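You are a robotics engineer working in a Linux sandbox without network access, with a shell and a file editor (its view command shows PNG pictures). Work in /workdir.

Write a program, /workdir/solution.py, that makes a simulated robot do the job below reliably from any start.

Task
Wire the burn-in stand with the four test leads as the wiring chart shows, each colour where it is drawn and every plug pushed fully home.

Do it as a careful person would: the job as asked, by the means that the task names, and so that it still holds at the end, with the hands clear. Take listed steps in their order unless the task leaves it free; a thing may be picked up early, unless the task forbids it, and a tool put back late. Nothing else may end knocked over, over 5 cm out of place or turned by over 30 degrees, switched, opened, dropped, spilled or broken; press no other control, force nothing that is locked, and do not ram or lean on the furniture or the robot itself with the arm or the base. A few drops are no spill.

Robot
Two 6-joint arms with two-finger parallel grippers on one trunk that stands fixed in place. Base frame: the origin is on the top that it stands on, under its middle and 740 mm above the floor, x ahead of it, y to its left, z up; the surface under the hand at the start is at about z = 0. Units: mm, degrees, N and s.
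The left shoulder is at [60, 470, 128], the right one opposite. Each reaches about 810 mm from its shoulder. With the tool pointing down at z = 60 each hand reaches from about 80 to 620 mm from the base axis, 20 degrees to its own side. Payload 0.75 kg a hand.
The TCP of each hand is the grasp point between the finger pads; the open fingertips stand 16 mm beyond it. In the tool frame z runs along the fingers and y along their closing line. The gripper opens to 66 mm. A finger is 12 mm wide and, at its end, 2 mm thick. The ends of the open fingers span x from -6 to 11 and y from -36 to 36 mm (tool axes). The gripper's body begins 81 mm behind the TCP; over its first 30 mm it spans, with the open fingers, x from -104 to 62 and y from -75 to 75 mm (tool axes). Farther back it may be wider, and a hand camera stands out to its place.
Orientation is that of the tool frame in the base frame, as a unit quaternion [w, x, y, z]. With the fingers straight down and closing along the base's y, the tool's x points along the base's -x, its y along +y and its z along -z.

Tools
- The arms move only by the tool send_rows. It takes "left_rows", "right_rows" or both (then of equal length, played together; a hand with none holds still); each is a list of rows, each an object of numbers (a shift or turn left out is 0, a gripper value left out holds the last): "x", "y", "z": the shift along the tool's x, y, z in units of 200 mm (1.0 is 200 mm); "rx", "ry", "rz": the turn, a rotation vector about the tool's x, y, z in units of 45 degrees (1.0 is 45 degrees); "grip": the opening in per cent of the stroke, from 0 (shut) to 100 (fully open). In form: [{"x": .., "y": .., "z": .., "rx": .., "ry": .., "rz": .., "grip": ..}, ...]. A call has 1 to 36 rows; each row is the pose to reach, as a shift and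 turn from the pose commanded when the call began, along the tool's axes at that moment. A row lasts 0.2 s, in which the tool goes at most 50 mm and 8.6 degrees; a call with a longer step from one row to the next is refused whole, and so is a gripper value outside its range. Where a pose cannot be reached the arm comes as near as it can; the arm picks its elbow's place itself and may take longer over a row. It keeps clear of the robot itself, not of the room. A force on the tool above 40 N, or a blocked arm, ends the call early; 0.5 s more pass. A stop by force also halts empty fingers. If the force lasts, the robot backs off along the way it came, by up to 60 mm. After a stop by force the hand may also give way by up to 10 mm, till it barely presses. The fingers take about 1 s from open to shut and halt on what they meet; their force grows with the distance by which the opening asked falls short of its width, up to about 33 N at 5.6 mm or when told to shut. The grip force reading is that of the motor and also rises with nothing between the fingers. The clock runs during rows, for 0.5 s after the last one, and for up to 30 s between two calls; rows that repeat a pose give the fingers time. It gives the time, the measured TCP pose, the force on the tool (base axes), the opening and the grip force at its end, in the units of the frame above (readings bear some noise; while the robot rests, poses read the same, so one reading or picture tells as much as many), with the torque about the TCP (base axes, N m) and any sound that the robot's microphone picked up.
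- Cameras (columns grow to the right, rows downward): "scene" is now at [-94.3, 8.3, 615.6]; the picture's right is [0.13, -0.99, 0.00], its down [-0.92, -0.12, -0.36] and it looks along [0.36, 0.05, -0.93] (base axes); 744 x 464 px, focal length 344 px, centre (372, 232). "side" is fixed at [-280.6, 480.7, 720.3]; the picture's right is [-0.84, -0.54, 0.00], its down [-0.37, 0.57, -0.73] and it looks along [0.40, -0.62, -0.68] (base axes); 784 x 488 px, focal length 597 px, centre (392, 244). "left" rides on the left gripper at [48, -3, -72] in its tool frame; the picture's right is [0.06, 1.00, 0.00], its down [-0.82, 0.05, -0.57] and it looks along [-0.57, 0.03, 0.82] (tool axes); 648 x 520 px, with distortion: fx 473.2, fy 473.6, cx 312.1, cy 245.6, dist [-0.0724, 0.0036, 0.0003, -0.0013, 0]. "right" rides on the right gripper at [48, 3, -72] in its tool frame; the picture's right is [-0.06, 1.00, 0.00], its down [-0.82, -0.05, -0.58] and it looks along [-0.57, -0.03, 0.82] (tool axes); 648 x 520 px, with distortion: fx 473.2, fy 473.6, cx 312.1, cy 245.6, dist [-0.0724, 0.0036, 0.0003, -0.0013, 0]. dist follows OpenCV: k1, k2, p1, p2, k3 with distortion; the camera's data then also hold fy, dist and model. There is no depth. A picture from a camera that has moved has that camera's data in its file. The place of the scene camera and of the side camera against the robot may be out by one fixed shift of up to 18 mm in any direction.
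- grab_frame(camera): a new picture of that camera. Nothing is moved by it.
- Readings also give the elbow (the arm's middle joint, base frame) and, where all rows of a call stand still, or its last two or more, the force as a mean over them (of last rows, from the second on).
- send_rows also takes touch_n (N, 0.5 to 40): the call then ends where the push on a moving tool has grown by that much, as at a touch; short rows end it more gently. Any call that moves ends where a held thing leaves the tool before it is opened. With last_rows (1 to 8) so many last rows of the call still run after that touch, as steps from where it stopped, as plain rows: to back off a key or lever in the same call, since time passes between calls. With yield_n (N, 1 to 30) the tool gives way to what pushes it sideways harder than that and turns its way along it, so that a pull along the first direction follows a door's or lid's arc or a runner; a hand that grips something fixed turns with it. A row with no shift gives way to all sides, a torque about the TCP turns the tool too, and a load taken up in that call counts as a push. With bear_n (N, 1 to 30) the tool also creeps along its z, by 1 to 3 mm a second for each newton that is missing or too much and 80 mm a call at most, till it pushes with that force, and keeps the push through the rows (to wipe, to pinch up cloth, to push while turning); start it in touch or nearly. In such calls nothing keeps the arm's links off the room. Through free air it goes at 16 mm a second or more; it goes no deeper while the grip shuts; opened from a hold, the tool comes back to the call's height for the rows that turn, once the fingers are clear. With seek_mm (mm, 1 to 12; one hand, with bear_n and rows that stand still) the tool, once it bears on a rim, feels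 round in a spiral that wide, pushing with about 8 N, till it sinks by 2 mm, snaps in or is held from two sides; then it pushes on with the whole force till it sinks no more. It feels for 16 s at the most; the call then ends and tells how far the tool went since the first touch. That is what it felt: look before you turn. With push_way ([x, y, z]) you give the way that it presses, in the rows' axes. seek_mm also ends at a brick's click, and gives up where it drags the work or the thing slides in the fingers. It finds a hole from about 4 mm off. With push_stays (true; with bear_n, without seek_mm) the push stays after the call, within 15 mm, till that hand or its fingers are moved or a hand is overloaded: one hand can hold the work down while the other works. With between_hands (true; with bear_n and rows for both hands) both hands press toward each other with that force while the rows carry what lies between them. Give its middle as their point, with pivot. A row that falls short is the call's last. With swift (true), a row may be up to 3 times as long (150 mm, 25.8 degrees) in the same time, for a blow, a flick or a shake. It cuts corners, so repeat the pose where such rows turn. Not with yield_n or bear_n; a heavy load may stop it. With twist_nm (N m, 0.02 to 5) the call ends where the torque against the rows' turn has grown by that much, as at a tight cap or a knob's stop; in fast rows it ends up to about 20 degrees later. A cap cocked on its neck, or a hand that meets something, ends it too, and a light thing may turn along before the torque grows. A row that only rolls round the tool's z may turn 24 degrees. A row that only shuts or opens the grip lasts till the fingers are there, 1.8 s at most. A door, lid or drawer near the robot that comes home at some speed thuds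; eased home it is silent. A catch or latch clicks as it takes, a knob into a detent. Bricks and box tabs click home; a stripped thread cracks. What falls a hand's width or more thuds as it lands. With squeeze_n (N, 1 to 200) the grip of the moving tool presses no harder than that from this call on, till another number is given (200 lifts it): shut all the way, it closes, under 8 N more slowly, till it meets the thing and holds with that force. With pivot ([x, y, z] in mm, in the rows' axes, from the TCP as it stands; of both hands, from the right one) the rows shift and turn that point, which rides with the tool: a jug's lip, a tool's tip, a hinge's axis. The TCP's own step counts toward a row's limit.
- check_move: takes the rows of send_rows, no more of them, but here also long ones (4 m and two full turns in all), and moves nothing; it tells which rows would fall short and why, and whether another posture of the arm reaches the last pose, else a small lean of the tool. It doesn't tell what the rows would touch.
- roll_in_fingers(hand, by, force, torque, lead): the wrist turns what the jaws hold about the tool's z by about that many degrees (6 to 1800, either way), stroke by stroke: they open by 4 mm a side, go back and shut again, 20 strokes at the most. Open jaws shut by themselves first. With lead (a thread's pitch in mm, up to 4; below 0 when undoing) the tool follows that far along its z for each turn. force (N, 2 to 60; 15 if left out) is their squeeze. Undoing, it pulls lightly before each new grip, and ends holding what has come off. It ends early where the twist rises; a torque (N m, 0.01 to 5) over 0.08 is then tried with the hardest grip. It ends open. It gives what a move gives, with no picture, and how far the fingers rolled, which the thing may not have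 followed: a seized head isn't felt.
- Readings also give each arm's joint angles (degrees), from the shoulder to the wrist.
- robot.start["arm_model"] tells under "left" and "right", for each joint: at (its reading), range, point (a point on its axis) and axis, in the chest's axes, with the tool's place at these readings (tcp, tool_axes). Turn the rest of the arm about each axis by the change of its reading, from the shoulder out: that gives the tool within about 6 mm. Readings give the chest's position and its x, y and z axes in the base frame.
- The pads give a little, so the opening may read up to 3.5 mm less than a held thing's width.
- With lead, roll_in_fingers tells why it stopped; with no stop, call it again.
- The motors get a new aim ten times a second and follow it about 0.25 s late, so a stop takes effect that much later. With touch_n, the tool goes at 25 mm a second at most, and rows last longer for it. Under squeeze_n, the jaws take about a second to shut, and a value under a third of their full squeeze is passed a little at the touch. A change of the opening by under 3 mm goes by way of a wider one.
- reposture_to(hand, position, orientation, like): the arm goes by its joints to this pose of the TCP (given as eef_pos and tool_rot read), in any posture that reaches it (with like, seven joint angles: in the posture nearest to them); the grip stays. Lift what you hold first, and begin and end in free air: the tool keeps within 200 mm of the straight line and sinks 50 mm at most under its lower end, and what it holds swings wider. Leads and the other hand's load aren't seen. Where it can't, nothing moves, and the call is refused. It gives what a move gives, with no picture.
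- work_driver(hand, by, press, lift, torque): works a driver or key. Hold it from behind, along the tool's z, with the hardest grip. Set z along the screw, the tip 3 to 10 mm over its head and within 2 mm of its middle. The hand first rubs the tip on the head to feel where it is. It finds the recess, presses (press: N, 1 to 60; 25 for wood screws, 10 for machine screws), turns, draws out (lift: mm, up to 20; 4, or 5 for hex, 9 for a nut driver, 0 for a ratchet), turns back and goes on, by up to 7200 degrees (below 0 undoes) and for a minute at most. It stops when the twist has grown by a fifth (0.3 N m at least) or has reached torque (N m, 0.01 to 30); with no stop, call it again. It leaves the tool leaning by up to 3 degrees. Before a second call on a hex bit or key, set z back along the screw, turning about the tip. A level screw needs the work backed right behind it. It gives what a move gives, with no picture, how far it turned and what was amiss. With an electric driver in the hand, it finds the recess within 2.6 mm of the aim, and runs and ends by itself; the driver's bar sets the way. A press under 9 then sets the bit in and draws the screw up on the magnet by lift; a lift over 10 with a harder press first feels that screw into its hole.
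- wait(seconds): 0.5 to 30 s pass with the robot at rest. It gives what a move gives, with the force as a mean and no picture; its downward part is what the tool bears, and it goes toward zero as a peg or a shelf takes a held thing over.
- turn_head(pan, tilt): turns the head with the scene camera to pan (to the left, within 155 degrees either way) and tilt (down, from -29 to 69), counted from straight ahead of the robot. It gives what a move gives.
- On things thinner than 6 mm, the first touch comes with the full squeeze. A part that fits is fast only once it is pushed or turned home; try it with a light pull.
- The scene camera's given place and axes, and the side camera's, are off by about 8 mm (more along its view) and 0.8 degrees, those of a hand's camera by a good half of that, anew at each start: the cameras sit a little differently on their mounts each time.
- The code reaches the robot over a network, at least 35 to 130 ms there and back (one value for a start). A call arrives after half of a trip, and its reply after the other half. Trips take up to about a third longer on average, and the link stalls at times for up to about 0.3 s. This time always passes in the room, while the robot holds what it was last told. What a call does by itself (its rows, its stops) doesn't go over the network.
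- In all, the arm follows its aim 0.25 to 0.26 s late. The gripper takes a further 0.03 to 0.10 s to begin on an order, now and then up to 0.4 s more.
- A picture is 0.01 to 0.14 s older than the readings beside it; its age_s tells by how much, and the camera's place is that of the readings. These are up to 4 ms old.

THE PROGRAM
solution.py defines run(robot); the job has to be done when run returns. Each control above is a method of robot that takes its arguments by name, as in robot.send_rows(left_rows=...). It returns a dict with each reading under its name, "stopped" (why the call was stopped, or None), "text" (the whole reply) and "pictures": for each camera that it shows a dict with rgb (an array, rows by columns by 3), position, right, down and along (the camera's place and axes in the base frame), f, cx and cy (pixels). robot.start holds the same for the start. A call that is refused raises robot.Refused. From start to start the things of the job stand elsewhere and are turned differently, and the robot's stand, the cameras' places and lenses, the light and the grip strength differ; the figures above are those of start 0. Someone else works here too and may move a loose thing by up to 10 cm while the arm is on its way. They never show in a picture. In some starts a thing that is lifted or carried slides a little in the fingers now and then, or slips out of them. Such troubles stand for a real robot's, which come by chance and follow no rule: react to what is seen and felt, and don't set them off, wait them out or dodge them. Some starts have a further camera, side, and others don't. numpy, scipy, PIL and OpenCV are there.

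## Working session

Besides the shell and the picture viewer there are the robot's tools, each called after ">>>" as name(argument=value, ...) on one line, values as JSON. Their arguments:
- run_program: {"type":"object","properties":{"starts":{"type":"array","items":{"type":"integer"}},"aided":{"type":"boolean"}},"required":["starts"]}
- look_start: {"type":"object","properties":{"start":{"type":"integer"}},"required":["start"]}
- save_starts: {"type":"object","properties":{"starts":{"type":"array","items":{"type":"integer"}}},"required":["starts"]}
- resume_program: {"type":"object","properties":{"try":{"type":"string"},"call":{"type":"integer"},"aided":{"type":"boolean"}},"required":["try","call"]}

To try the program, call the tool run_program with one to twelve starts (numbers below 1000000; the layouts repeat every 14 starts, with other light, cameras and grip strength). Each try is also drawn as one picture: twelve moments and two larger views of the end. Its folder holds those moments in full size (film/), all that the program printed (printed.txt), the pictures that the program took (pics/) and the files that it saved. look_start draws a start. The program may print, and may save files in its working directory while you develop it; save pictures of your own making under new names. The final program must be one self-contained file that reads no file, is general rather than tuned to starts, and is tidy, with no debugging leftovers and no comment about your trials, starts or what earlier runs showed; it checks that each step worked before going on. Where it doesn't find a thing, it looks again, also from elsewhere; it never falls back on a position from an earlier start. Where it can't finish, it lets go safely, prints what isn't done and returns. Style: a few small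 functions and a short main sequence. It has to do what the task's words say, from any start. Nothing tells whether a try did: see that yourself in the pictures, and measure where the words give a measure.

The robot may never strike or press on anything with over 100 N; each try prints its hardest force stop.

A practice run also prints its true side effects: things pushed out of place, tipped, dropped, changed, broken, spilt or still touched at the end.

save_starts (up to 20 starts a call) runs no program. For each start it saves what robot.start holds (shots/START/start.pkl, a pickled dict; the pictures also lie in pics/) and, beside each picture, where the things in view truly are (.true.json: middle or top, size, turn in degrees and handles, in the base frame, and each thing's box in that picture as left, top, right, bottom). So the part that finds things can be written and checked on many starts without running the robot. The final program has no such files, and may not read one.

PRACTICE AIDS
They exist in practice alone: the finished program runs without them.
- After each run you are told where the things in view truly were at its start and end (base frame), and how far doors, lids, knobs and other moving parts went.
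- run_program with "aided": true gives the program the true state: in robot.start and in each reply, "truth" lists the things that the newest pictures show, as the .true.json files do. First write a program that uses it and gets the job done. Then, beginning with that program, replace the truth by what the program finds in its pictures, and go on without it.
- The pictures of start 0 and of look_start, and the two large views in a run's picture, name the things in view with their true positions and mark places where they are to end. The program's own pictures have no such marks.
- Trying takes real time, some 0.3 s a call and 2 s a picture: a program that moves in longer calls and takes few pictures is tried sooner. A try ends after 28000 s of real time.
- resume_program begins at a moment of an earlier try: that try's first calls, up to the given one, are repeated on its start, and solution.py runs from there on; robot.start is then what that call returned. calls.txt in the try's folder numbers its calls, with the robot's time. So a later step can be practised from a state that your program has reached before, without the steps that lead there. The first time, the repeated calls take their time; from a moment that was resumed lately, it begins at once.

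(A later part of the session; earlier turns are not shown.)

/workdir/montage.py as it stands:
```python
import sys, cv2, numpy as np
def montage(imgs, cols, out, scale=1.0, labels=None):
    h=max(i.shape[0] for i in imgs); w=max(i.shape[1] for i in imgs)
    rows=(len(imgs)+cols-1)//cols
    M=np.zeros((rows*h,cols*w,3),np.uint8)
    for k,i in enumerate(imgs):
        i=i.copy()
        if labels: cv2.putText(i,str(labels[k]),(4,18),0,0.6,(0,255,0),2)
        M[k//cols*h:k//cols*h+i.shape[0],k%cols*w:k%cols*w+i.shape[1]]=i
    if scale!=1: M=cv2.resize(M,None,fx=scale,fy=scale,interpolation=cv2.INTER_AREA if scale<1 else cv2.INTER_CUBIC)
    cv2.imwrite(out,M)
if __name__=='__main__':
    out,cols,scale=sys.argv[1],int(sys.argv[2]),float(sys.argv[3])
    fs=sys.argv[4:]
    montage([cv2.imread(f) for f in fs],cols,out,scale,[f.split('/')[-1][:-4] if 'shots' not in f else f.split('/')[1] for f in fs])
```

```bash
cd /workdir && ls && cat main.py
```

```text
build.py
devtail.py
dv.py
exp.py
fing.pkl
fing2.pkl
geo.py
kin.py
lib0.py
main.py
montage.py
mount.pkl
pics
plot.py
rp.py
runs
shots
show.py
solution.py
start0
t1.py
t10.py
t11.py
t2.py
t3.py
t4.py
t5.py
t6.py
t7.py
t8.py
t9.py
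v
vis.py
vis0.py
"""Wires the burn-in stand as its chart shows, guided by the two hand cameras.

The arms' readings are only roughly true, so each grasp and each insertion is steered by what one
camera sees of the fingers, the plug and the socket together. Units: mm, degrees, N.
"""
import cv2
import numpy as np
from scipy.ndimage import map_coordinates
from scipy.spatial.transform import Rotation

X, Y, Z = np.eye(3)
# Channel weights under which each colour stands out against grey.
COLOURS = {"red": (1, -.7, -.3), "yellow": (.5, .5, -1), "blue": (-.8, -.2, 1), "black": (-.33, -.34, -.33)}
# A plug's frame is at the middle of its body, with x toward the pin.
BODY_HALF, BODY_SIDE, BODY_ROUND, BOOT, PIN, PIN_RADIUS = 15.0, 6.5, 2.4, 10.0, 18.0, 2.0
TIP = (BODY_HALF + PIN) * X
# A socket's frame is at the middle of its coloured disc, with x into the hole.
DISC = {"red": 10.2, "yellow": 10.2, "blue": 10.2, "black": 10.45}
# Outline of the finger on the tool's +y side, with y counted from its pad.
FINGER = np.array([[16.4, 19, -30], [6.8, 0, 16], [-2.9, -0.3, 16], [-20.6, 3.8, -40]])
TILT = 18  # the fingers point this far forward, which keeps the gripper off the boxes
CRUISE = 135  # height for moving about
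PICK_GRIP = 45


# ---------------------------------------------------------------- geometry

def turn(degrees):
    return Rotation.from_rotvec(np.array(degrees, float), degrees=True).as_matrix()


def turn_of(matrix):
    return Rotation.from_matrix(matrix).as_rotvec(degrees=True)


def unit(v):
    return v / np.linalg.norm(v, axis=-1, keepdims=True)


def length(v):
    return float(np.linalg.norm(v))


def pointing(tilt, heading=0.0, roll=0.0):
    """Tool axes with the fingers down, tilted forward toward a heading and rolled about it."""
    return turn(heading * Z) @ turn(roll * X) @ turn(-tilt * Y) @ np.diag([-1.0, 1, -1])


class Pose:
    """A place and axes. A fitted one also tells what share of its outline was seen and lay on edges."""

    def __init__(self, place=(0, 0, 0), axes=np.eye(3), seen=0.0, agree=0.0):
        self.place, self.axes, self.seen, self.agree = np.array(place, float), axes, seen, agree

    def __matmul__(self, inner):
        return Pose(self.at(inner.place), self.axes @ inner.axes, inner.seen, inner.agree)

    def at(self, points):
        return self.place + np.asarray(points, float) @ self.axes.T

    def of(self, points):
        return (np.asarray(points, float) - self.place) @ self.axes

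    def inverse(self):
        return Pose(self.of(np.zeros(3)), self.axes.T)

    def shifted(self, shift):
        return Pose(self.place + shift, self.axes)

    def heading(self):
        return np.degrees(np.arctan2(self.axes[1, 0], self.axes[0, 0]))


# ---------------------------------------------------------------- pictures

def sample(image, pixels):
    return map_coordinates(image, [pixels[..., 1], pixels[..., 0]], order=1, mode="nearest")


class View:
    """A white-balanced picture, its camera, and which parts of it the hand hides."""

    def __init__(self, picture):
        rgb = cv2.GaussianBlur(np.asarray(picture["rgb"], np.float32), (0, 0), 0.8)
        grey = rgb.mean(2)
        self.rgb = rgb / np.median(rgb[grey >= np.percentile(grey, 82)], axis=0)
        self.lens = np.array([[picture["f"], 0, picture["cx"]], [0, picture["fy"], picture["cy"]], [0, 0, 1.0]])
        self.dist = np.array(picture["dist"], float)
        self.camera = Pose(picture["position"], turn(turn_of(np.c_[picture["right"], picture["down"], picture["along"]])))
        self.hidden = np.zeros(grey.shape, np.uint8)

    def project(self, points):
        p = self.camera.of(points)
        x, y = np.moveaxis(p[..., :2] / np.maximum(p[..., 2:], 1), -1, 0)
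        r2 = np.minimum(x * x + y * y, 2)
        k1, k2, p1, p2, k3 = self.dist
        k = 1 + r2 * (k1 + r2 * (k2 + r2 * k3))
        u = x * k + 2 * p1 * x * y + p2 * (r2 + 2 * x * x)
        v = y * k + 2 * p2 * x * y + p1 * (r2 + 2 * y * y)
        return np.stack([u, v], -1) * np.diag(self.lens)[:2] + self.lens[:2, 2]

    def ray(self, pixel):
        x, y = cv2.undistortPoints(np.array([[pixel]], float), self.lens, self.dist)[0, 0]
        return self.camera.axes @ unit(np.array([x, y, 1]))

    def sees(self, pixels):
        height, width = self.hidden.shape
        u, v = np.moveaxis(np.round(pixels).astype(int), -1, 0)
        inside = (u > 1) & (u < width - 2) & (v > 1) & (v < height - 2)
        return inside & (self.hidden[np.clip(v, 0, height - 1), np.clip(u, 0, width - 1)] == 0)

    def hide(self, points, margin):
        hull = cv2.convexHull(np.round(self.project(points)).astype(np.int32))
        cv2.fillConvexPoly(self.hidden, hull, 1)
        cv2.polylines(self.hidden, [hull], True, 1, 2 * margin)

    def mask(self, colour, darker=0.6):
        r, g, b = np.moveaxis(self.rgb, -1, 0)
        top = self.rgb.max(2)
        if colour == "black":
            around = cv2.morphologyEx(np.where(self.hidden, np.float32(0.6), top), cv2.MORPH_CLOSE, np.ones((91, 91), np.uint8))
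            found = (top < darker * around) & (top - self.rgb.min(2) < 0.17)
        else:
            lead = {"red": r - np.maximum(g, b), "yellow": np.minimum(r, g) - b, "blue": b - np.maximum(r, g)}[colour]
            found = lead > 0.22 * top + 0.04
        return (found & (self.hidden == 0)).astype(np.uint8)


def edge_offsets(view, pixels, normals, colours, reach):
    """How far along each normal its colour falls off most steeply, and whether that is an edge."""
    steps = np.arange(-reach - 1.5, reach + 1.6, 0.5)
    lines = pixels[:, None] + normals[:, None] * steps[:, None]
    values = sum(sample(view.rgb[..., k], lines) * colours[:, k:k + 1] for k in range(3))
    fall, steps = values[:, :-4] - values[:, 4:], steps[2:-2]
    best = np.argmax((fall * np.exp(-0.5 * (steps / reach) ** 2))[:, 1:-1], axis=1) + 1
    a, b, c = (fall[np.arange(len(best)), best + k] for k in (-1, 0, 1))
    return steps[best] + 0.5 * np.clip((a - c) / np.minimum(2 * (a + c - 2 * b), -1e-9), -1, 1), b > 0.025


def fit_outline(view, outline, guess, slack, reaches):
    """Moves a guessed pose till its outline lies on the picture's edges.

    slack: how far it may shift along and turn about each of its axes; reaches: search widths in pixels.
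    """
    pose, stiff = guess, np.asarray(slack, float) ** -2
    for reach in reaches:
        points, outs, colours = outline(view.camera.place, pose)
        seen = view.sees(view.project(points))
        if seen.sum() < 10:
            return Pose(guess.place, guess.axes)
        points, outs, colours = points[seen], outs[seen], colours[seen]
        pixels = view.project(points)
        normals = unit(view.project(points + 0.1 * outs) - pixels)
        offsets, sharp = edge_offsets(view, pixels, normals, colours, reach)
        moves = list(guess.axes.T) + [np.radians(np.cross(a, points - pose.place)) for a in guess.axes.T]
        slope = np.stack([((view.project(points + 0.01 * m) - pixels) * normals).sum(1) * 100 for m in moves], 1)
        away = np.r_[guess.of(pose.place), turn_of(guess.axes.T @ pose.axes)]
        step = np.zeros(6)
        for width in (reach, reach / 2, reach / 3, reach / 3):
            weights = sharp / (1 + ((offsets - slope @ step) / width) ** 2) ** 2
            step = np.linalg.solve(slope.T @ (slope * weights[:, None]) + np.diag(stiff),
                                   slope.T @ (weights * offsets) - stiff * away)
        agree = sharp & (np.abs(offsets - slope @ step) < 1)
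        pose = Pose(pose.place + guess.axes @ step[:3], turn(guess.axes @ step[3:]) @ pose.axes, seen.mean(), agree.mean())
    DRAW(view, outline, pose)  #D
    return pose


def edge_points(eye, starts, ends, inside, count):
    """Points along straight edges, each with the direction that leads out of the outline there."""
    outs = unit(np.cross(ends - starts, starts - eye))
    outs *= np.sign(((starts - inside) * outs).sum(1, keepdims=True))
    return np.linspace(starts, ends, count, axis=1).reshape(-1, 3), np.repeat(outs, count, axis=0)


def finger_corners(opening, side):
    return (FINGER + opening / 2 * Y) * (1, side, 1)


def open_fingers_outline(eye, pose):
    parts = []
    for side in (1, -1):
        corners = pose.at(finger_corners(66, side))
        starts, spans = corners[[1, 1, 2]], corners[[0, 2, 3]] - corners[[1, 1, 2]]
        parts.append(edge_points(eye, starts + 0.1 * spans, starts + [[.35], [.9], [.45]] * spans, corners.mean(0), 12))
    points, outs = (np.concatenate(part) for part in zip(*parts))
    return points, outs, np.tile(COLOURS["black"], (len(points), 1))


def disc_outline(colour):
    angles = np.linspace(0, 2 * np.pi, 64, endpoint=False)
    spokes = np.c_[0 * angles, np.cos(angles), np.sin(angles)]

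    def outline(eye, pose):
        points = pose.at(DISC[colour] * spokes)
        outs = unit(np.cross(np.cross(X, spokes) @ pose.axes.T, points - eye))
        return points, outs, np.tile(COLOURS[colour], (len(points), 1))
    return outline


def body_corners(less=0.0):
    signs = np.array([[x, y, z] for x in (-1, 1) for y in (-1, 1) for z in (-1, 1)])
    return signs * (np.array([BODY_HALF, BODY_SIDE, BODY_SIDE]) - less)


def plug_outline(colour, with_pin=False):
    def outline(eye, pose):
        axis, sight = pose.axes[:, 0], unit(pose.place - eye)
        side = unit(np.cross(axis, sight))
        corners = pose.at(body_corners(BODY_ROUND))
        flat = (corners - eye) @ np.c_[side, np.cross(side, sight)] / ((corners - eye) @ sight)[:, None]
        ring = cv2.convexHull(flat.astype(np.float32), returnPoints=False)[:, 0]
        points, outs = edge_points(eye, corners[ring], corners[np.roll(ring, -1)], pose.place, 14)
        points = points + BODY_ROUND * outs
        free = (outs @ axis > -0.2) | (np.abs((points - pose.place) @ side) > 5.5)
        share, sides = np.tile(np.linspace(0.35, 0.9, 6), 2)[:, None], np.repeat([side, -side], 6, axis=0)
        boot = pose.place - axis * (BODY_HALF + BOOT * share) + sides * (4.1 - 1.2 * share)
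        points, outs = np.r_[points[free], boot], np.r_[outs[free], sides]
        colours = np.tile(COLOURS[colour], (len(points), 1))
        if with_pin:
            angles = np.radians(np.linspace(-90, 90, 13))[:, None]
            rim = np.sin(angles) * side + np.cos(angles) * np.cross(sight, side)
            points, outs = np.r_[points, pose.at(TIP - PIN_RADIUS * X) + PIN_RADIUS * rim], np.r_[outs, rim]
            colours = np.r_[colours, np.tile(COLOURS["black"], (len(rim), 1))]
        return points, outs, colours
    return outline


# ---------------------------------------------------------------- finding things

def find_discs(view, colour):
    """The socket discs of one colour that a view shows whole."""
    found = []
    for contour in cv2.findContours(view.mask(colour, 0.72), cv2.RETR_EXTERNAL, cv2.CHAIN_APPROX_NONE)[0]:
        area = cv2.contourArea(contour)
        if not 250 < area < 8000:
            continue
        centre, sizes, _ = cv2.fitEllipse(contour)
        if abs(area / (np.pi / 4 * sizes[0] * sizes[1]) - 1) > 0.1 or max(sizes) > 2.5 * min(sizes):
            continue
        ray = view.ray(centre)
        distance = DISC[colour] * view.lens[0, 0] * np.sqrt(np.pi * abs(ray[0]) / area / (ray @ view.camera.axes[:, 2]) ** 3)
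        disc = fit_outline(view, disc_outline(colour), Pose(view.camera.place + ray * distance), (30, 30, 30, .1, 8, 8), (5, 3, 2))
        if disc.agree > 0.8 and disc.seen > 0.7:
            found.append(disc)
    return found


def plug_heading(view, mask, place):
    """The level axes under which a plug and its cable cover a mask best."""
    inside = np.array([[x, 0, 0] for x in (-44, -40, -36, -22, -18, -12, -6, 0, 6, 12)])
    beside = np.array([[x, y, 0] for x in (-12, -4, 4, 12) for y in (-13, 13)] + [[40, 0, 0], [44, 0, 0], [24, 6, 0], [24, -6, 0]])
    soft = cv2.GaussianBlur(mask.astype(np.float32), (0, 0), 2)
    poses = [Pose(place, turn(angle * Z)) for angle in range(0, 360, 6)]
    return max(poses, key=lambda p: sample(soft, view.project(p.at(inside))).sum() - sample(soft, view.project(p.at(beside))).sum())


def find_plugs(view, colour):
    """The plugs of one colour that lie on the table."""
    mask = cv2.morphologyEx(view.mask(colour), cv2.MORPH_CLOSE, np.ones((5, 5), np.uint8))
    rows, columns = np.indices(mask.shape)
    sink = -np.stack([columns, rows, np.ones_like(rows)], -1) @ (view.camera.axes @ np.linalg.inv(view.lens))[2]
    height = view.camera.place[2] - BODY_SIDE
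    scale = height / np.maximum(sink, 1e-3) / view.lens[0, 0]
    thick = (cv2.distanceTransform(mask, cv2.DIST_L2, 5) * scale > 4.8) & (sink > 0.35)
    _, _, stats, centres = cv2.connectedComponentsWithStats(thick.astype(np.uint8))
    found = []
    for area, centre in zip(stats[1:, cv2.CC_STAT_AREA], centres[1:]):
        if 12 < area * sample(scale, centre[None])[0] ** 2 < 600:
            ray = view.ray(centre)
            guess = plug_heading(view, mask, view.camera.place - ray * height / ray[2])
            plug = fit_outline(view, plug_outline(colour), guess, (12, 12, 12, 4, 4, 30), (10, 6, 4, 3, 2, 2))
            if plug.agree * plug.seen > 0.6 and plug.place[0] < 300:
                found.append(plug)
    return found


def chart_marks(view):
    """The chart's coloured sockets from left to right, each as (its colour, the colour of the lead drawn to it)."""
    masks = {colour: view.mask(colour).astype(np.float32) for colour in COLOURS}
    drawn = cv2.morphologyEx(np.max(list(masks.values()), axis=0), cv2.MORPH_CLOSE, np.ones((3, 3)))
    depth = cv2.distanceTransform(drawn.astype(np.uint8), cv2.DIST_L2, 5)
    count, labels, stats, centres = cv2.connectedComponentsWithStats((depth > 5.5).astype(np.uint8))
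    fan = np.radians(np.arange(-35, 36, 5))
    down = -np.c_[np.sin(fan), np.cos(fan)]  # the hand cameras' pictures are upside down
    marks = []
    for k in range(1, count):
        radius, centre = depth[labels == k].max(), centres[k]
        if 6.3 < radius < 16 and max(stats[k, 2:4]) < 2.6 * (radius - 4):
            disc = {c: sample(mask, centre - 0.65 * radius * down).mean() for c, mask in masks.items()}
            line = {c: sample(mask, centre + radius * np.multiply.outer((1.6, 2, 2.4, 2.8), down)).mean(0).max() for c, mask in masks.items()}
            if max(line.values()) > 0.8 and sample(drawn, centre - 1.4 * radius * down).mean() < 0.3:
                marks.append((-centre[0], max(disc, key=disc.get), max(line, key=line.get)))
    return [mark[1:] for mark in sorted(marks)]


def nearest(poses, place, within):
    close = [pose for pose in poses if length(pose.place - place) < within]
    return min(close, key=lambda pose: length(pose.place - place), default=None)


def merged(poses, within):
    """One pose, the best seen, for each group that lies close together."""
    kept = []
    for pose in sorted(poses, key=lambda pose: -pose.agree * pose.seen):
        if not nearest(kept, pose.place, within):
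            kept.append(pose)
    return kept


# ---------------------------------------------------------------- a hand

class Hand:
    def __init__(self, robot, name):
        self.robot, self.name, self.side = robot, name, 1 if name == "left" else -1
        self.read(robot.start)
        self.mount = self.true_mount = self.tool.inverse() @ View(robot.start["pictures"][name]).camera

    def read(self, reply):
        w, x, y, z = reply[self.name + "_tool_rot"]
        self.tool = Pose(reply[self.name + "_eef_pos"], Rotation.from_quat([x, y, z, w]).as_matrix())
        self.opening = reply[self.name + "_gripper_width"]
        return reply

    def rows(self, goal, step=35.0):
        shift, twist = self.tool.of(goal.place), turn_of(self.tool.axes.T @ goal.axes)
        count = int(min(35, max(1, np.ceil(length(shift) / step), np.ceil(length(twist) / 7))))
        return [dict(zip(("x", "y", "z", "rx", "ry", "rz"), (np.r_[shift / 200, twist / 45] * k / count).tolist()))
                for k in [*range(1, count + 1), count]]

    def send(self, rows, **options):
        return self.read(self.robot.send_rows(**{self.name + "_rows": rows}, **options))

    def move(self, goal, step=35.0, **options):
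        """Shifts the command by what the tool lacks to its goal, which also takes out sag and friction."""
        return self.send(self.rows(goal, step), **options)

    def settle(self, goal, within=1.5):
        for _ in range(4):
            self.move(goal)
            if length(self.tool.place - goal.place) < within:
                break

    def travel(self, goal):
        """Goes up, over and down to a goal."""
        height = max(CRUISE, goal.place[2])
        if self.tool.place[2] < CRUISE - 25 and length((goal.place - self.tool.place)[:2]) > 30:
            self.move(Pose([*self.tool.place[:2], CRUISE], self.tool.axes))
        self.move(Pose([*goal.place[:2], height], goal.axes))
        self.move(goal)

    def reaches(self, goal):
        return "fall short" not in self.robot.check_move(**{self.name + "_rows": self.rows(goal, 1000)[-1:]})["text"]

    def grip(self, percent):
        return self.send([{"grip": percent}] * 2)

    def bear(self, force, way, rows, **options):
        return self.send([{}] * rows, bear_n=force, push_way=(self.tool.axes.T @ way).tolist(), **options)

    def park(self):
        self.travel(Pose([280, 450 * self.side, 300], pointing(0)))

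    def look(self):
        view = View(self.robot.grab_frame(camera=self.name)["pictures"][self.name])
        self.tool = view.camera @ self.mount.inverse()
        view.camera = self.tool @ self.true_mount
        for side in (1, -1):
            corners = finger_corners(self.opening + 1, side)
            root = [corners[1] + 1.45 * (corners[0] - corners[1]), corners[2] + 1.6 * (corners[3] - corners[2]), (-20, 60 * side, -60)]
            view.hide(self.tool.at(np.r_[corners, root]), 4)
        SEEN(view, self)  #D
        return view

    def calibrate(self, views):
        """Finds where the camera truly sits from the open fingers, which alone stay dark in all views."""
        view = views[0]
        view.rgb, view.camera = np.max([v.rgb for v in views], axis=0), self.mount
        view.hidden[:] = 0
        fingers = fit_outline(view, open_fingers_outline, Pose(), (5, 5, 5, .3, .3, .3), (45, 25, 10, 5, 3, 2, 2))
        self.true_mount = fingers.inverse() @ self.mount
        LOG("calibrate", self.name, self.true_mount.place - self.mount.place, fingers.agree)  #D
        return fingers.agree > 0.6


# ---------------------------------------------------------------- the survey

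class Trouble(Exception):
    """A step has not worked."""


def calibrate(hand):
    for x in (160, 200, 130):
        views = []
        for y in (290, 210, 130, 50):
            hand.travel(Pose([x, y * hand.side, 170], pointing(-20)))
            views.append(hand.look())
        if hand.calibrate(views):
            return
    raise Trouble(f"the {hand.name} camera does not make out its fingers")


def read_chart(hand):
    for x, z, tilt in ((160, 300, 15), (160, 340, 8), (185, 280, 14)):
        for heading in (0, -9, 9, -18, 18, -27, 27):
            hand.travel(Pose([x, 0, z], pointing(tilt, heading)))
            marks = chart_marks(hand.look())
            LOG("chart", marks)  #D
            if sorted(lead for _, lead in marks) == sorted(2 * list(COLOURS)):
                return marks
    raise Trouble("the wiring chart cannot be read")


def see_discs(hand, x, z):
    found = []
    for y in (0, 120, 240):
        hand.travel(Pose([x, y * hand.side, z], pointing(22)))
        view = hand.look()
        found += [(colour, disc) for colour in COLOURS for disc in find_discs(view, colour) if 12 < disc.place[2] < 65]
    return found


class Socket:
    def __init__(self, colour, lead, pose):
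        self.colour, self.lead, self.pose, self.done = colour, lead, pose, False


def match_sockets(discs, marks):
    """The chart's sockets on the stand, if the row of discs that was seen is the chart's row."""
    front = np.median([disc.place[0] for _, disc in discs]) if discs else 0
    row = [(c, disc) for c in COLOURS for disc in merged([d for k, d in discs if k == c and abs(d.place[0] - front) < 35], 40)]
    row.sort(key=lambda item: -item[1].place[1])
    LOG("row", [(c, d.place) for c, d in row])  #D
    if [colour for colour, _ in row] == [colour for colour, _ in marks]:
        return [Socket(colour, lead, disc) for (colour, lead), (_, disc) in zip(marks, row)]


def find_sockets(hands, marks):
    for x, z in ((200, 190), (180, 220), (215, 165)):
        discs = []
        for hand in hands:
            discs += see_discs(take_over(hands, hand), x, z)
        sockets = match_sockets(discs, marks)
        if sockets:
            return sockets
    raise Trouble("the stand's sockets do not match the chart")


def take_over(hands, hand):
    """Gets the other hand out of the way."""
    for other in hands:
        if other is not hand and other.tool.place[1] * other.side < 420:
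            other.park()
    return hand


def survey_plugs(hand, colours, x=165):
    found = {colour: [] for colour in colours}
    for y in sorted((0, 150 * hand.side, 300 * hand.side), key=lambda y: abs(y - hand.tool.place[1])):
        hand.travel(Pose([x, y, 220], pointing(-14)))
        view = hand.look()
        for colour in colours:
            found[colour] += find_plugs(view, colour)
    return {colour: merged(plugs, 28) for colour, plugs in found.items()}


# ---------------------------------------------------------------- one plug

def grip_pose(plug, tilt=TILT, roll=0.0):
    """Where the tool holds a plug that lies on the table, its fingertips just above the table."""
    axes = pointing(tilt, 0, roll)
    return plug @ Pose(-5.0 * Z - axes @ (2, 0, 16), axes)


def pick_up(hand, colour, plug):
    """Returns the plug's pose in the tool's frame."""
    hand.grip(PICK_GRIP)
    for back, up in ((15, 75), (8, 22)):
        goal = grip_pose(plug).shifted(up * Z - back * plug.axes[:, 0])
        hand.travel(goal) if up > 50 else hand.settle(goal, 3)
        plug = nearest(find_plugs(hand.look(), colour), plug.place, 35)
        if not plug:
            raise Trouble("the plug is no longer where it was")
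        LOG("plug", up, plug.place, turn_of(plug.axes), plug.agree, plug.seen)  #D
    goal = grip_pose(plug)
    hand.settle(goal.shifted(17 * Z), 2)
    hand.move(goal.shifted(-8 * Z), 5, touch_n=4)
    LOG("down", plug.axes.T @ (hand.tool.place - goal.place), turn_of(hand.tool.axes @ goal.axes.T))  #D
    hand.move(hand.tool.shifted(3 * Z))
    hand.grip(0)
    held = hand.tool.inverse() @ plug
    LOG("shut", plug.axes.T @ (hand.tool.place - goal.place), hand.opening)  #D
    if not 9.5 < hand.opening < 13.5:
        raise Trouble("the fingers have not closed on the plug")
    hand.move(hand.tool.shifted(60 * Z))
    pitch = np.degrees(np.arctan2(held.axes[2, 0], -held.axes[0, 0]))
    return Pose(held.place * (1, 0, 1), pointing(pitch).T)


def see_held(hand, view, colour, held):
    """The held plug's pose in the tool's frame, refined from a view, which then hides it."""
    plug = fit_outline(view, plug_outline(colour, True), hand.tool @ held, (6, .5, 3, .7, 5, 1), (12, 8, 5, 3, 2, 2))
    view.hide(plug.at(body_corners()), 3)
    view.hide(plug.at([(BODY_HALF, y, 0) for y in (-2, 2)] + [TIP + (0, y, 1) for y in (-2, 2)]), 4)
    found = hand.tool.inverse() @ plug
    LOG("held", found.place, turn_of(held.axes.T @ found.axes), plug.agree, plug.seen)  #D
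    return found


def before(socket, held, gap):
    """The tool's pose with the pin on the socket's axis, a gap short of its mouth."""
    return socket @ Pose(-TIP - gap * X) @ held.inverse()


def line_up(hand, socket, held):
    """Brings the pin to 45 mm before the socket and returns the socket's pose as this hand sees it."""
    for aside in (0, 12, -12, 24, -24):
        goal = before(Pose(socket.pose.place, turn(socket.pose.heading() * Z)), held, 45).shifted(aside * Y)
        hand.move(goal) if aside else hand.travel(goal)
        view = hand.look()
        held = see_held(hand, view, socket.lead, held)
        disc = nearest(find_discs(view, socket.colour), socket.pose.place, 30)
        if disc:
            LOG("disc", disc.place, turn_of(disc.axes), disc.agree, disc.seen)  #D
            return disc, held
    raise Trouble("the socket is not in sight")


def track(hand, socket, disc, held):
    """The disc's pose after another look, and the pin's tip in the disc's frame."""
    view = hand.look()
    see_held(hand, view, socket.lead, held)
    disc = fit_outline(view, disc_outline(socket.colour), disc, (4, 4, 4, .1, .3, .3), (12, 7, 4, 2, 2))
    tip = disc.of((hand.tool @ held).at(TIP))
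    LOG("track", "tip", tip, "turn", turn_of(disc.axes.T @ hand.tool.axes @ held.axes), disc.place, disc.agree, disc.seen)  #D
    return disc, tip


def insert(hand, socket, held):
    disc, held = line_up(hand, socket, held)
    for gap in (20, 8):
        hand.move(before(disc, held, gap))
        disc, tip = track(hand, socket, disc, held)
    for _ in range(6):
        for _ in range(6):
            hand.move(hand.tool.shifted(disc.axes @ (-3 * X - tip)))
            disc, tip = track(hand, socket, disc, held)
            if length(tip[1:]) < 0.8 and tip[0] > -6:
                break
        hand.bear(7, disc.axes[:, 0], 10)
        disc, tip = track(hand, socket, disc, held)
        if tip[0] > 4:
            break
        hand.bear(1, disc.axes[:, 0], 8)
    else:
        raise Trouble("the pin does not find the hole")
    hand.bear(25, disc.axes[:, 0], 25, yield_n=2)
    disc, tip = track(hand, socket, disc, held)
    hand.bear(2, disc.axes[:, 0], 15, yield_n=2)
    disc, tip = track(hand, socket, disc, held)
    hand.grip(PICK_GRIP)
    hand.move(hand.tool.shifted(30 * Z - 12 * disc.axes[:, 0]))
    hand.look()
    hand.move(hand.tool.shifted(50 * Z - 30 * disc.axes[:, 0]))
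    hand.look()
    socket.done = True


def run(robot):
    hands = [Hand(robot, name) for name in ("left", "right")]
    for hand in hands:
        hand.park()
    for hand in hands:
        calibrate(take_over(hands, hand))
    sockets = find_sockets(hands, read_chart(hands[1]))
    for hand, colours in zip(hands, (("red", "black"), ("blue", "yellow"))):
        take_over(hands, hand)
        for _ in range(6):
            todo = [s for s in sockets if not s.done and s.lead in colours]
            if not todo:
                break
            plugs = survey_plugs(hand, colours)
            LOG("plugs", {c: [(p.place, p.heading(), p.agree) for p in ps] for c, ps in plugs.items()})  #D
            jobs = [(s, p) for s in todo for p in plugs[s.lead] if not nearest([d.pose for d in sockets if d.done], p.at(BODY_HALF * X), 35)]
            jobs.sort(key=lambda job: abs(job[0].pose.place[1] - job[1].place[1]))
            job = next((job for job in jobs if hand.reaches(grip_pose(job[1]))), None)
            if not job:
                break
            socket, plug = job
            LOG("=== job", hand.name, socket.lead, socket.pose.place, plug.place)  #D
            try:
                insert(hand, socket, pick_up(hand, socket.lead, plug))
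            except Trouble as trouble:
                LOG("TROUBLE", str(trouble))  #D
                hand.move(hand.tool.shifted(-30 * X))
                hand.grip(PICK_GRIP)
                hand.move(hand.tool.shifted(60 * Z))
            hand.grip(100)
    for hand in hands:
        hand.park()
    print("not done:", [s.lead for s in sockets if not s.done])
```

```bash
cd /workdir && cat build.py devtail.py rp.py
```

```text
import sys
s=open('/workdir/main.py').read()
if len(sys.argv)>1: s=''.join(l for l in s.splitlines(True) if not l.rstrip().endswith('#D'))
else: s+=open('/workdir/devtail.py').read()
open('/workdir/solution.py','w').write(s); compile(s,'solution','exec'); print(len(s.splitlines()),'lines')


# ======== dev harness
import pickle as _pk, traceback as _tb, re as _re
_LINES, _CALLS = [], []
def _fmt(a):
    if isinstance(a, np.ndarray): return "[" + " ".join(f"{v:.1f}" for v in a.ravel()) + "]"
    if isinstance(a, (float, np.floating)): return f"{a:.2f}"
    if isinstance(a, dict): return "{" + ", ".join(f"{k}: {_fmt(v)}" for k, v in a.items()) + "}"
    if isinstance(a, (list, tuple)): return "(" + " ".join(_fmt(v) for v in a) + ")"
    return str(a)
def LOG(*a): _LINES.append(f"{len(_CALLS):4d} " + " ".join(_fmt(v) for v in a))
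def DRAW(view, outline, pose): pass
def SEEN(view, hand): pass
class _Rec:
    def __init__(s, robot): s._r = robot; s.start = robot.start; s.Refused = robot.Refused
    def __getattr__(s, name):
        def call(**kw):
            try: r = getattr(s._r, name)(**kw)
            except s._r.Refused as e:
                _CALLS.append((name, kw, {"refused": str(e)})); LOG("REFUSED", name, str(e)[:200]); raise
            keep = dict(r); keep["pictures"] = {c: {k: v for k, v in p.items() if k != "rgb"} for c, p in r.get("pictures", {}).items()}
            _CALLS.append((name, kw, keep))
            if name == "send_rows":
                h = "left" if "left_rows" in kw else "right"
                heard = [l for l in r["text"].split("\n") if l.startswith("heard")]
                if heard or "bear_n" in kw or (r["stopped"] and "touch_n" not in kw):
                    LOG("  .", {k: v for k, v in kw.items() if k in ("bear_n", "seek_mm")}, np.array(r[h + "_eef_pos"]), "F", np.array(r[h + "_contact_force"]), r[h + "_gripper_width"], heard, r["stopped"] or "")
            return r
        return call
_run = run
def run(robot):
    try: _run(_Rec(robot))
    except Exception: _LINES.append(_tb.format_exc()); print("CRASH", _tb.format_exc()[-300:])
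    finally:
        if getattr(robot, "replay", False) is not True:
            open("log.txt", "w").write("\n".join(_LINES) + "\n"); _pk.dump((robot.start, _CALLS), open("calls.pkl", "wb"))
"""offline helpers: load a run's calls, rebuild Views with current main.py, draw overlays"""
import pickle, glob, cv2, numpy as np, types, sys, os
from montage import montage
np.set_printoptions(precision=1,suppress=True,linewidth=170)
def load(src='/workdir/main.py'):
    m=types.ModuleType('m'); s=open(src).read()
    if '======== dev harness' not in s: s+=open('/workdir/devtail.py').read()
    exec(compile(s,src,'exec'),m.__dict__); return m
m=load()
class Done(BaseException): pass
class Session:
    def __init__(s,run):
        s.dir=f'/workdir/runs/{run}'; s.start,s.calls=pickle.load(open(s.dir+'/calls.pkl','rb'))
        fs=sorted(f for f in glob.glob(s.dir+'/pics/*.png') if not os.path.basename(f).startswith('000_'))
        fs.sort(key=lambda f:int(os.path.basename(f).split('_')[0]))
        idx=[i for i,c in enumerate(s.calls) if c[0]=='grab_frame']
        s.files=dict(zip([i+1 for i in idx],fs)); s.hands={}
    def reply(s,n):
        name,kw,r=s.calls[n-1]; r=dict(r)
        if name=='grab_frame':
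            c=kw['camera']; r['pictures']={c:dict(r['pictures'][c],rgb=cv2.imread(s.files[n])[:,:,::-1].copy())}
        return r
    def reading(s,n):
        for name,kw,r in s.calls[:n][::-1]:
            if 'left_eef_pos' in r: return r
        return s.start
    def hand(s,name):
        if name not in s.hands:
            bot=types.SimpleNamespace(start=s.start); h=m.Hand(bot,name); s.hands[name]=h
            ns=[n for n in s.files if s.calls[n-1][1]['camera']==name][:4]
            h.calibrate([s.view(n) for n in ns])
        return s.hands[name]
    def view(s,n):
        h=s.hand(s.calls[n-1][1]['camera']); h.read(s.reading(n)); h.robot=types.SimpleNamespace(grab_frame=lambda camera:s.reply(n))
        v=h.look(); v.hand=h; return v
    def truth(s,n,name=''):
        return [t for t in s.calls[n-1][2].get('truth',[]) if name in t['name']]
    def replay(s,upto=10**9,mod=None):
        """re-run code on recorded replies; returns {n: view with .draws}"""
        mod=mod or load(s.dir+'/solution.py'); views={}; st={'n':0}
        class Bot:
            start=s.start; replay=True
            class Refused(Exception): pass
            def __getattr__(b,name):
                def call(**kw):
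                    st['n']+=1
                    if st['n']>min(upto,len(s.calls)) or s.calls[st['n']-1][0]!=name: raise Done()
                    r=s.reply(st['n'])
                    if 'refused' in r: raise Bot.Refused(r['refused'])
                    return r
                return call
        def seen(v,h): v.draws=[]; v.tool=h.tool; views[st['n']]=v
        def draw(v,outline,pose):
            if hasattr(v,'draws'): v.draws.append((v.project(outline(v.camera.place,pose)[0]),pose))
        mod.SEEN,mod.DRAW=seen,draw
        try: mod.run(Bot())
        except Done: pass
        s.views=views; s.lines=mod._LINES; return views
def img(v,S=1,crop=None,label=None,gain=200,draws=True,hid=True):
    im=np.clip(np.clip(v.rgb[:,:,::-1],0,None)**0.85*gain,0,255).astype(np.uint8).copy()
    if S!=1: im=cv2.resize(im,None,fx=S,fy=S,interpolation=cv2.INTER_CUBIC)
    if hid:
        cs,_=cv2.findContours(v.hidden,cv2.RETR_LIST,cv2.CHAIN_APPROX_NONE)
        cv2.drawContours(im,[((c+.5)*S).astype(np.int32) for c in cs],-1,(0,120,200),1)
    if draws:
        for px,pose in getattr(v,'draws',[]):
            for q in px:
                if np.all(np.isfinite(q)) and abs(q).max()<3000: cv2.circle(im,tuple(np.round((q+.5)*S-.5).astype(int)),1 if S>1.5 else 0,(0,255,0) if pose.agree>.6 else (255,0,255),-1)
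    im=im[::-1,::-1]
    if crop: im=im[int(crop[1]*S):int(crop[3]*S),int(crop[0]*S):int(crop[2]*S)]
    im=im.copy()
    if label is not None: cv2.putText(im,str(label),(3,16),0,.55,(0,255,255),2)
    return im
if __name__=='__main__':
    # rp.py run cols scale crop|- n1 n2 ...
    S=Session(sys.argv[1]); ns=[int(a) for a in sys.argv[5:]]; V=S.replay(max(ns))
    crop=None if sys.argv[4]=='-' else [int(a) for a in sys.argv[4].split(',')]; sc=float(sys.argv[3])
    montage([img(V[n],max(sc,1),crop,n) for n in ns],int(sys.argv[2]),'/workdir/v/a.png',min(sc,1))
```

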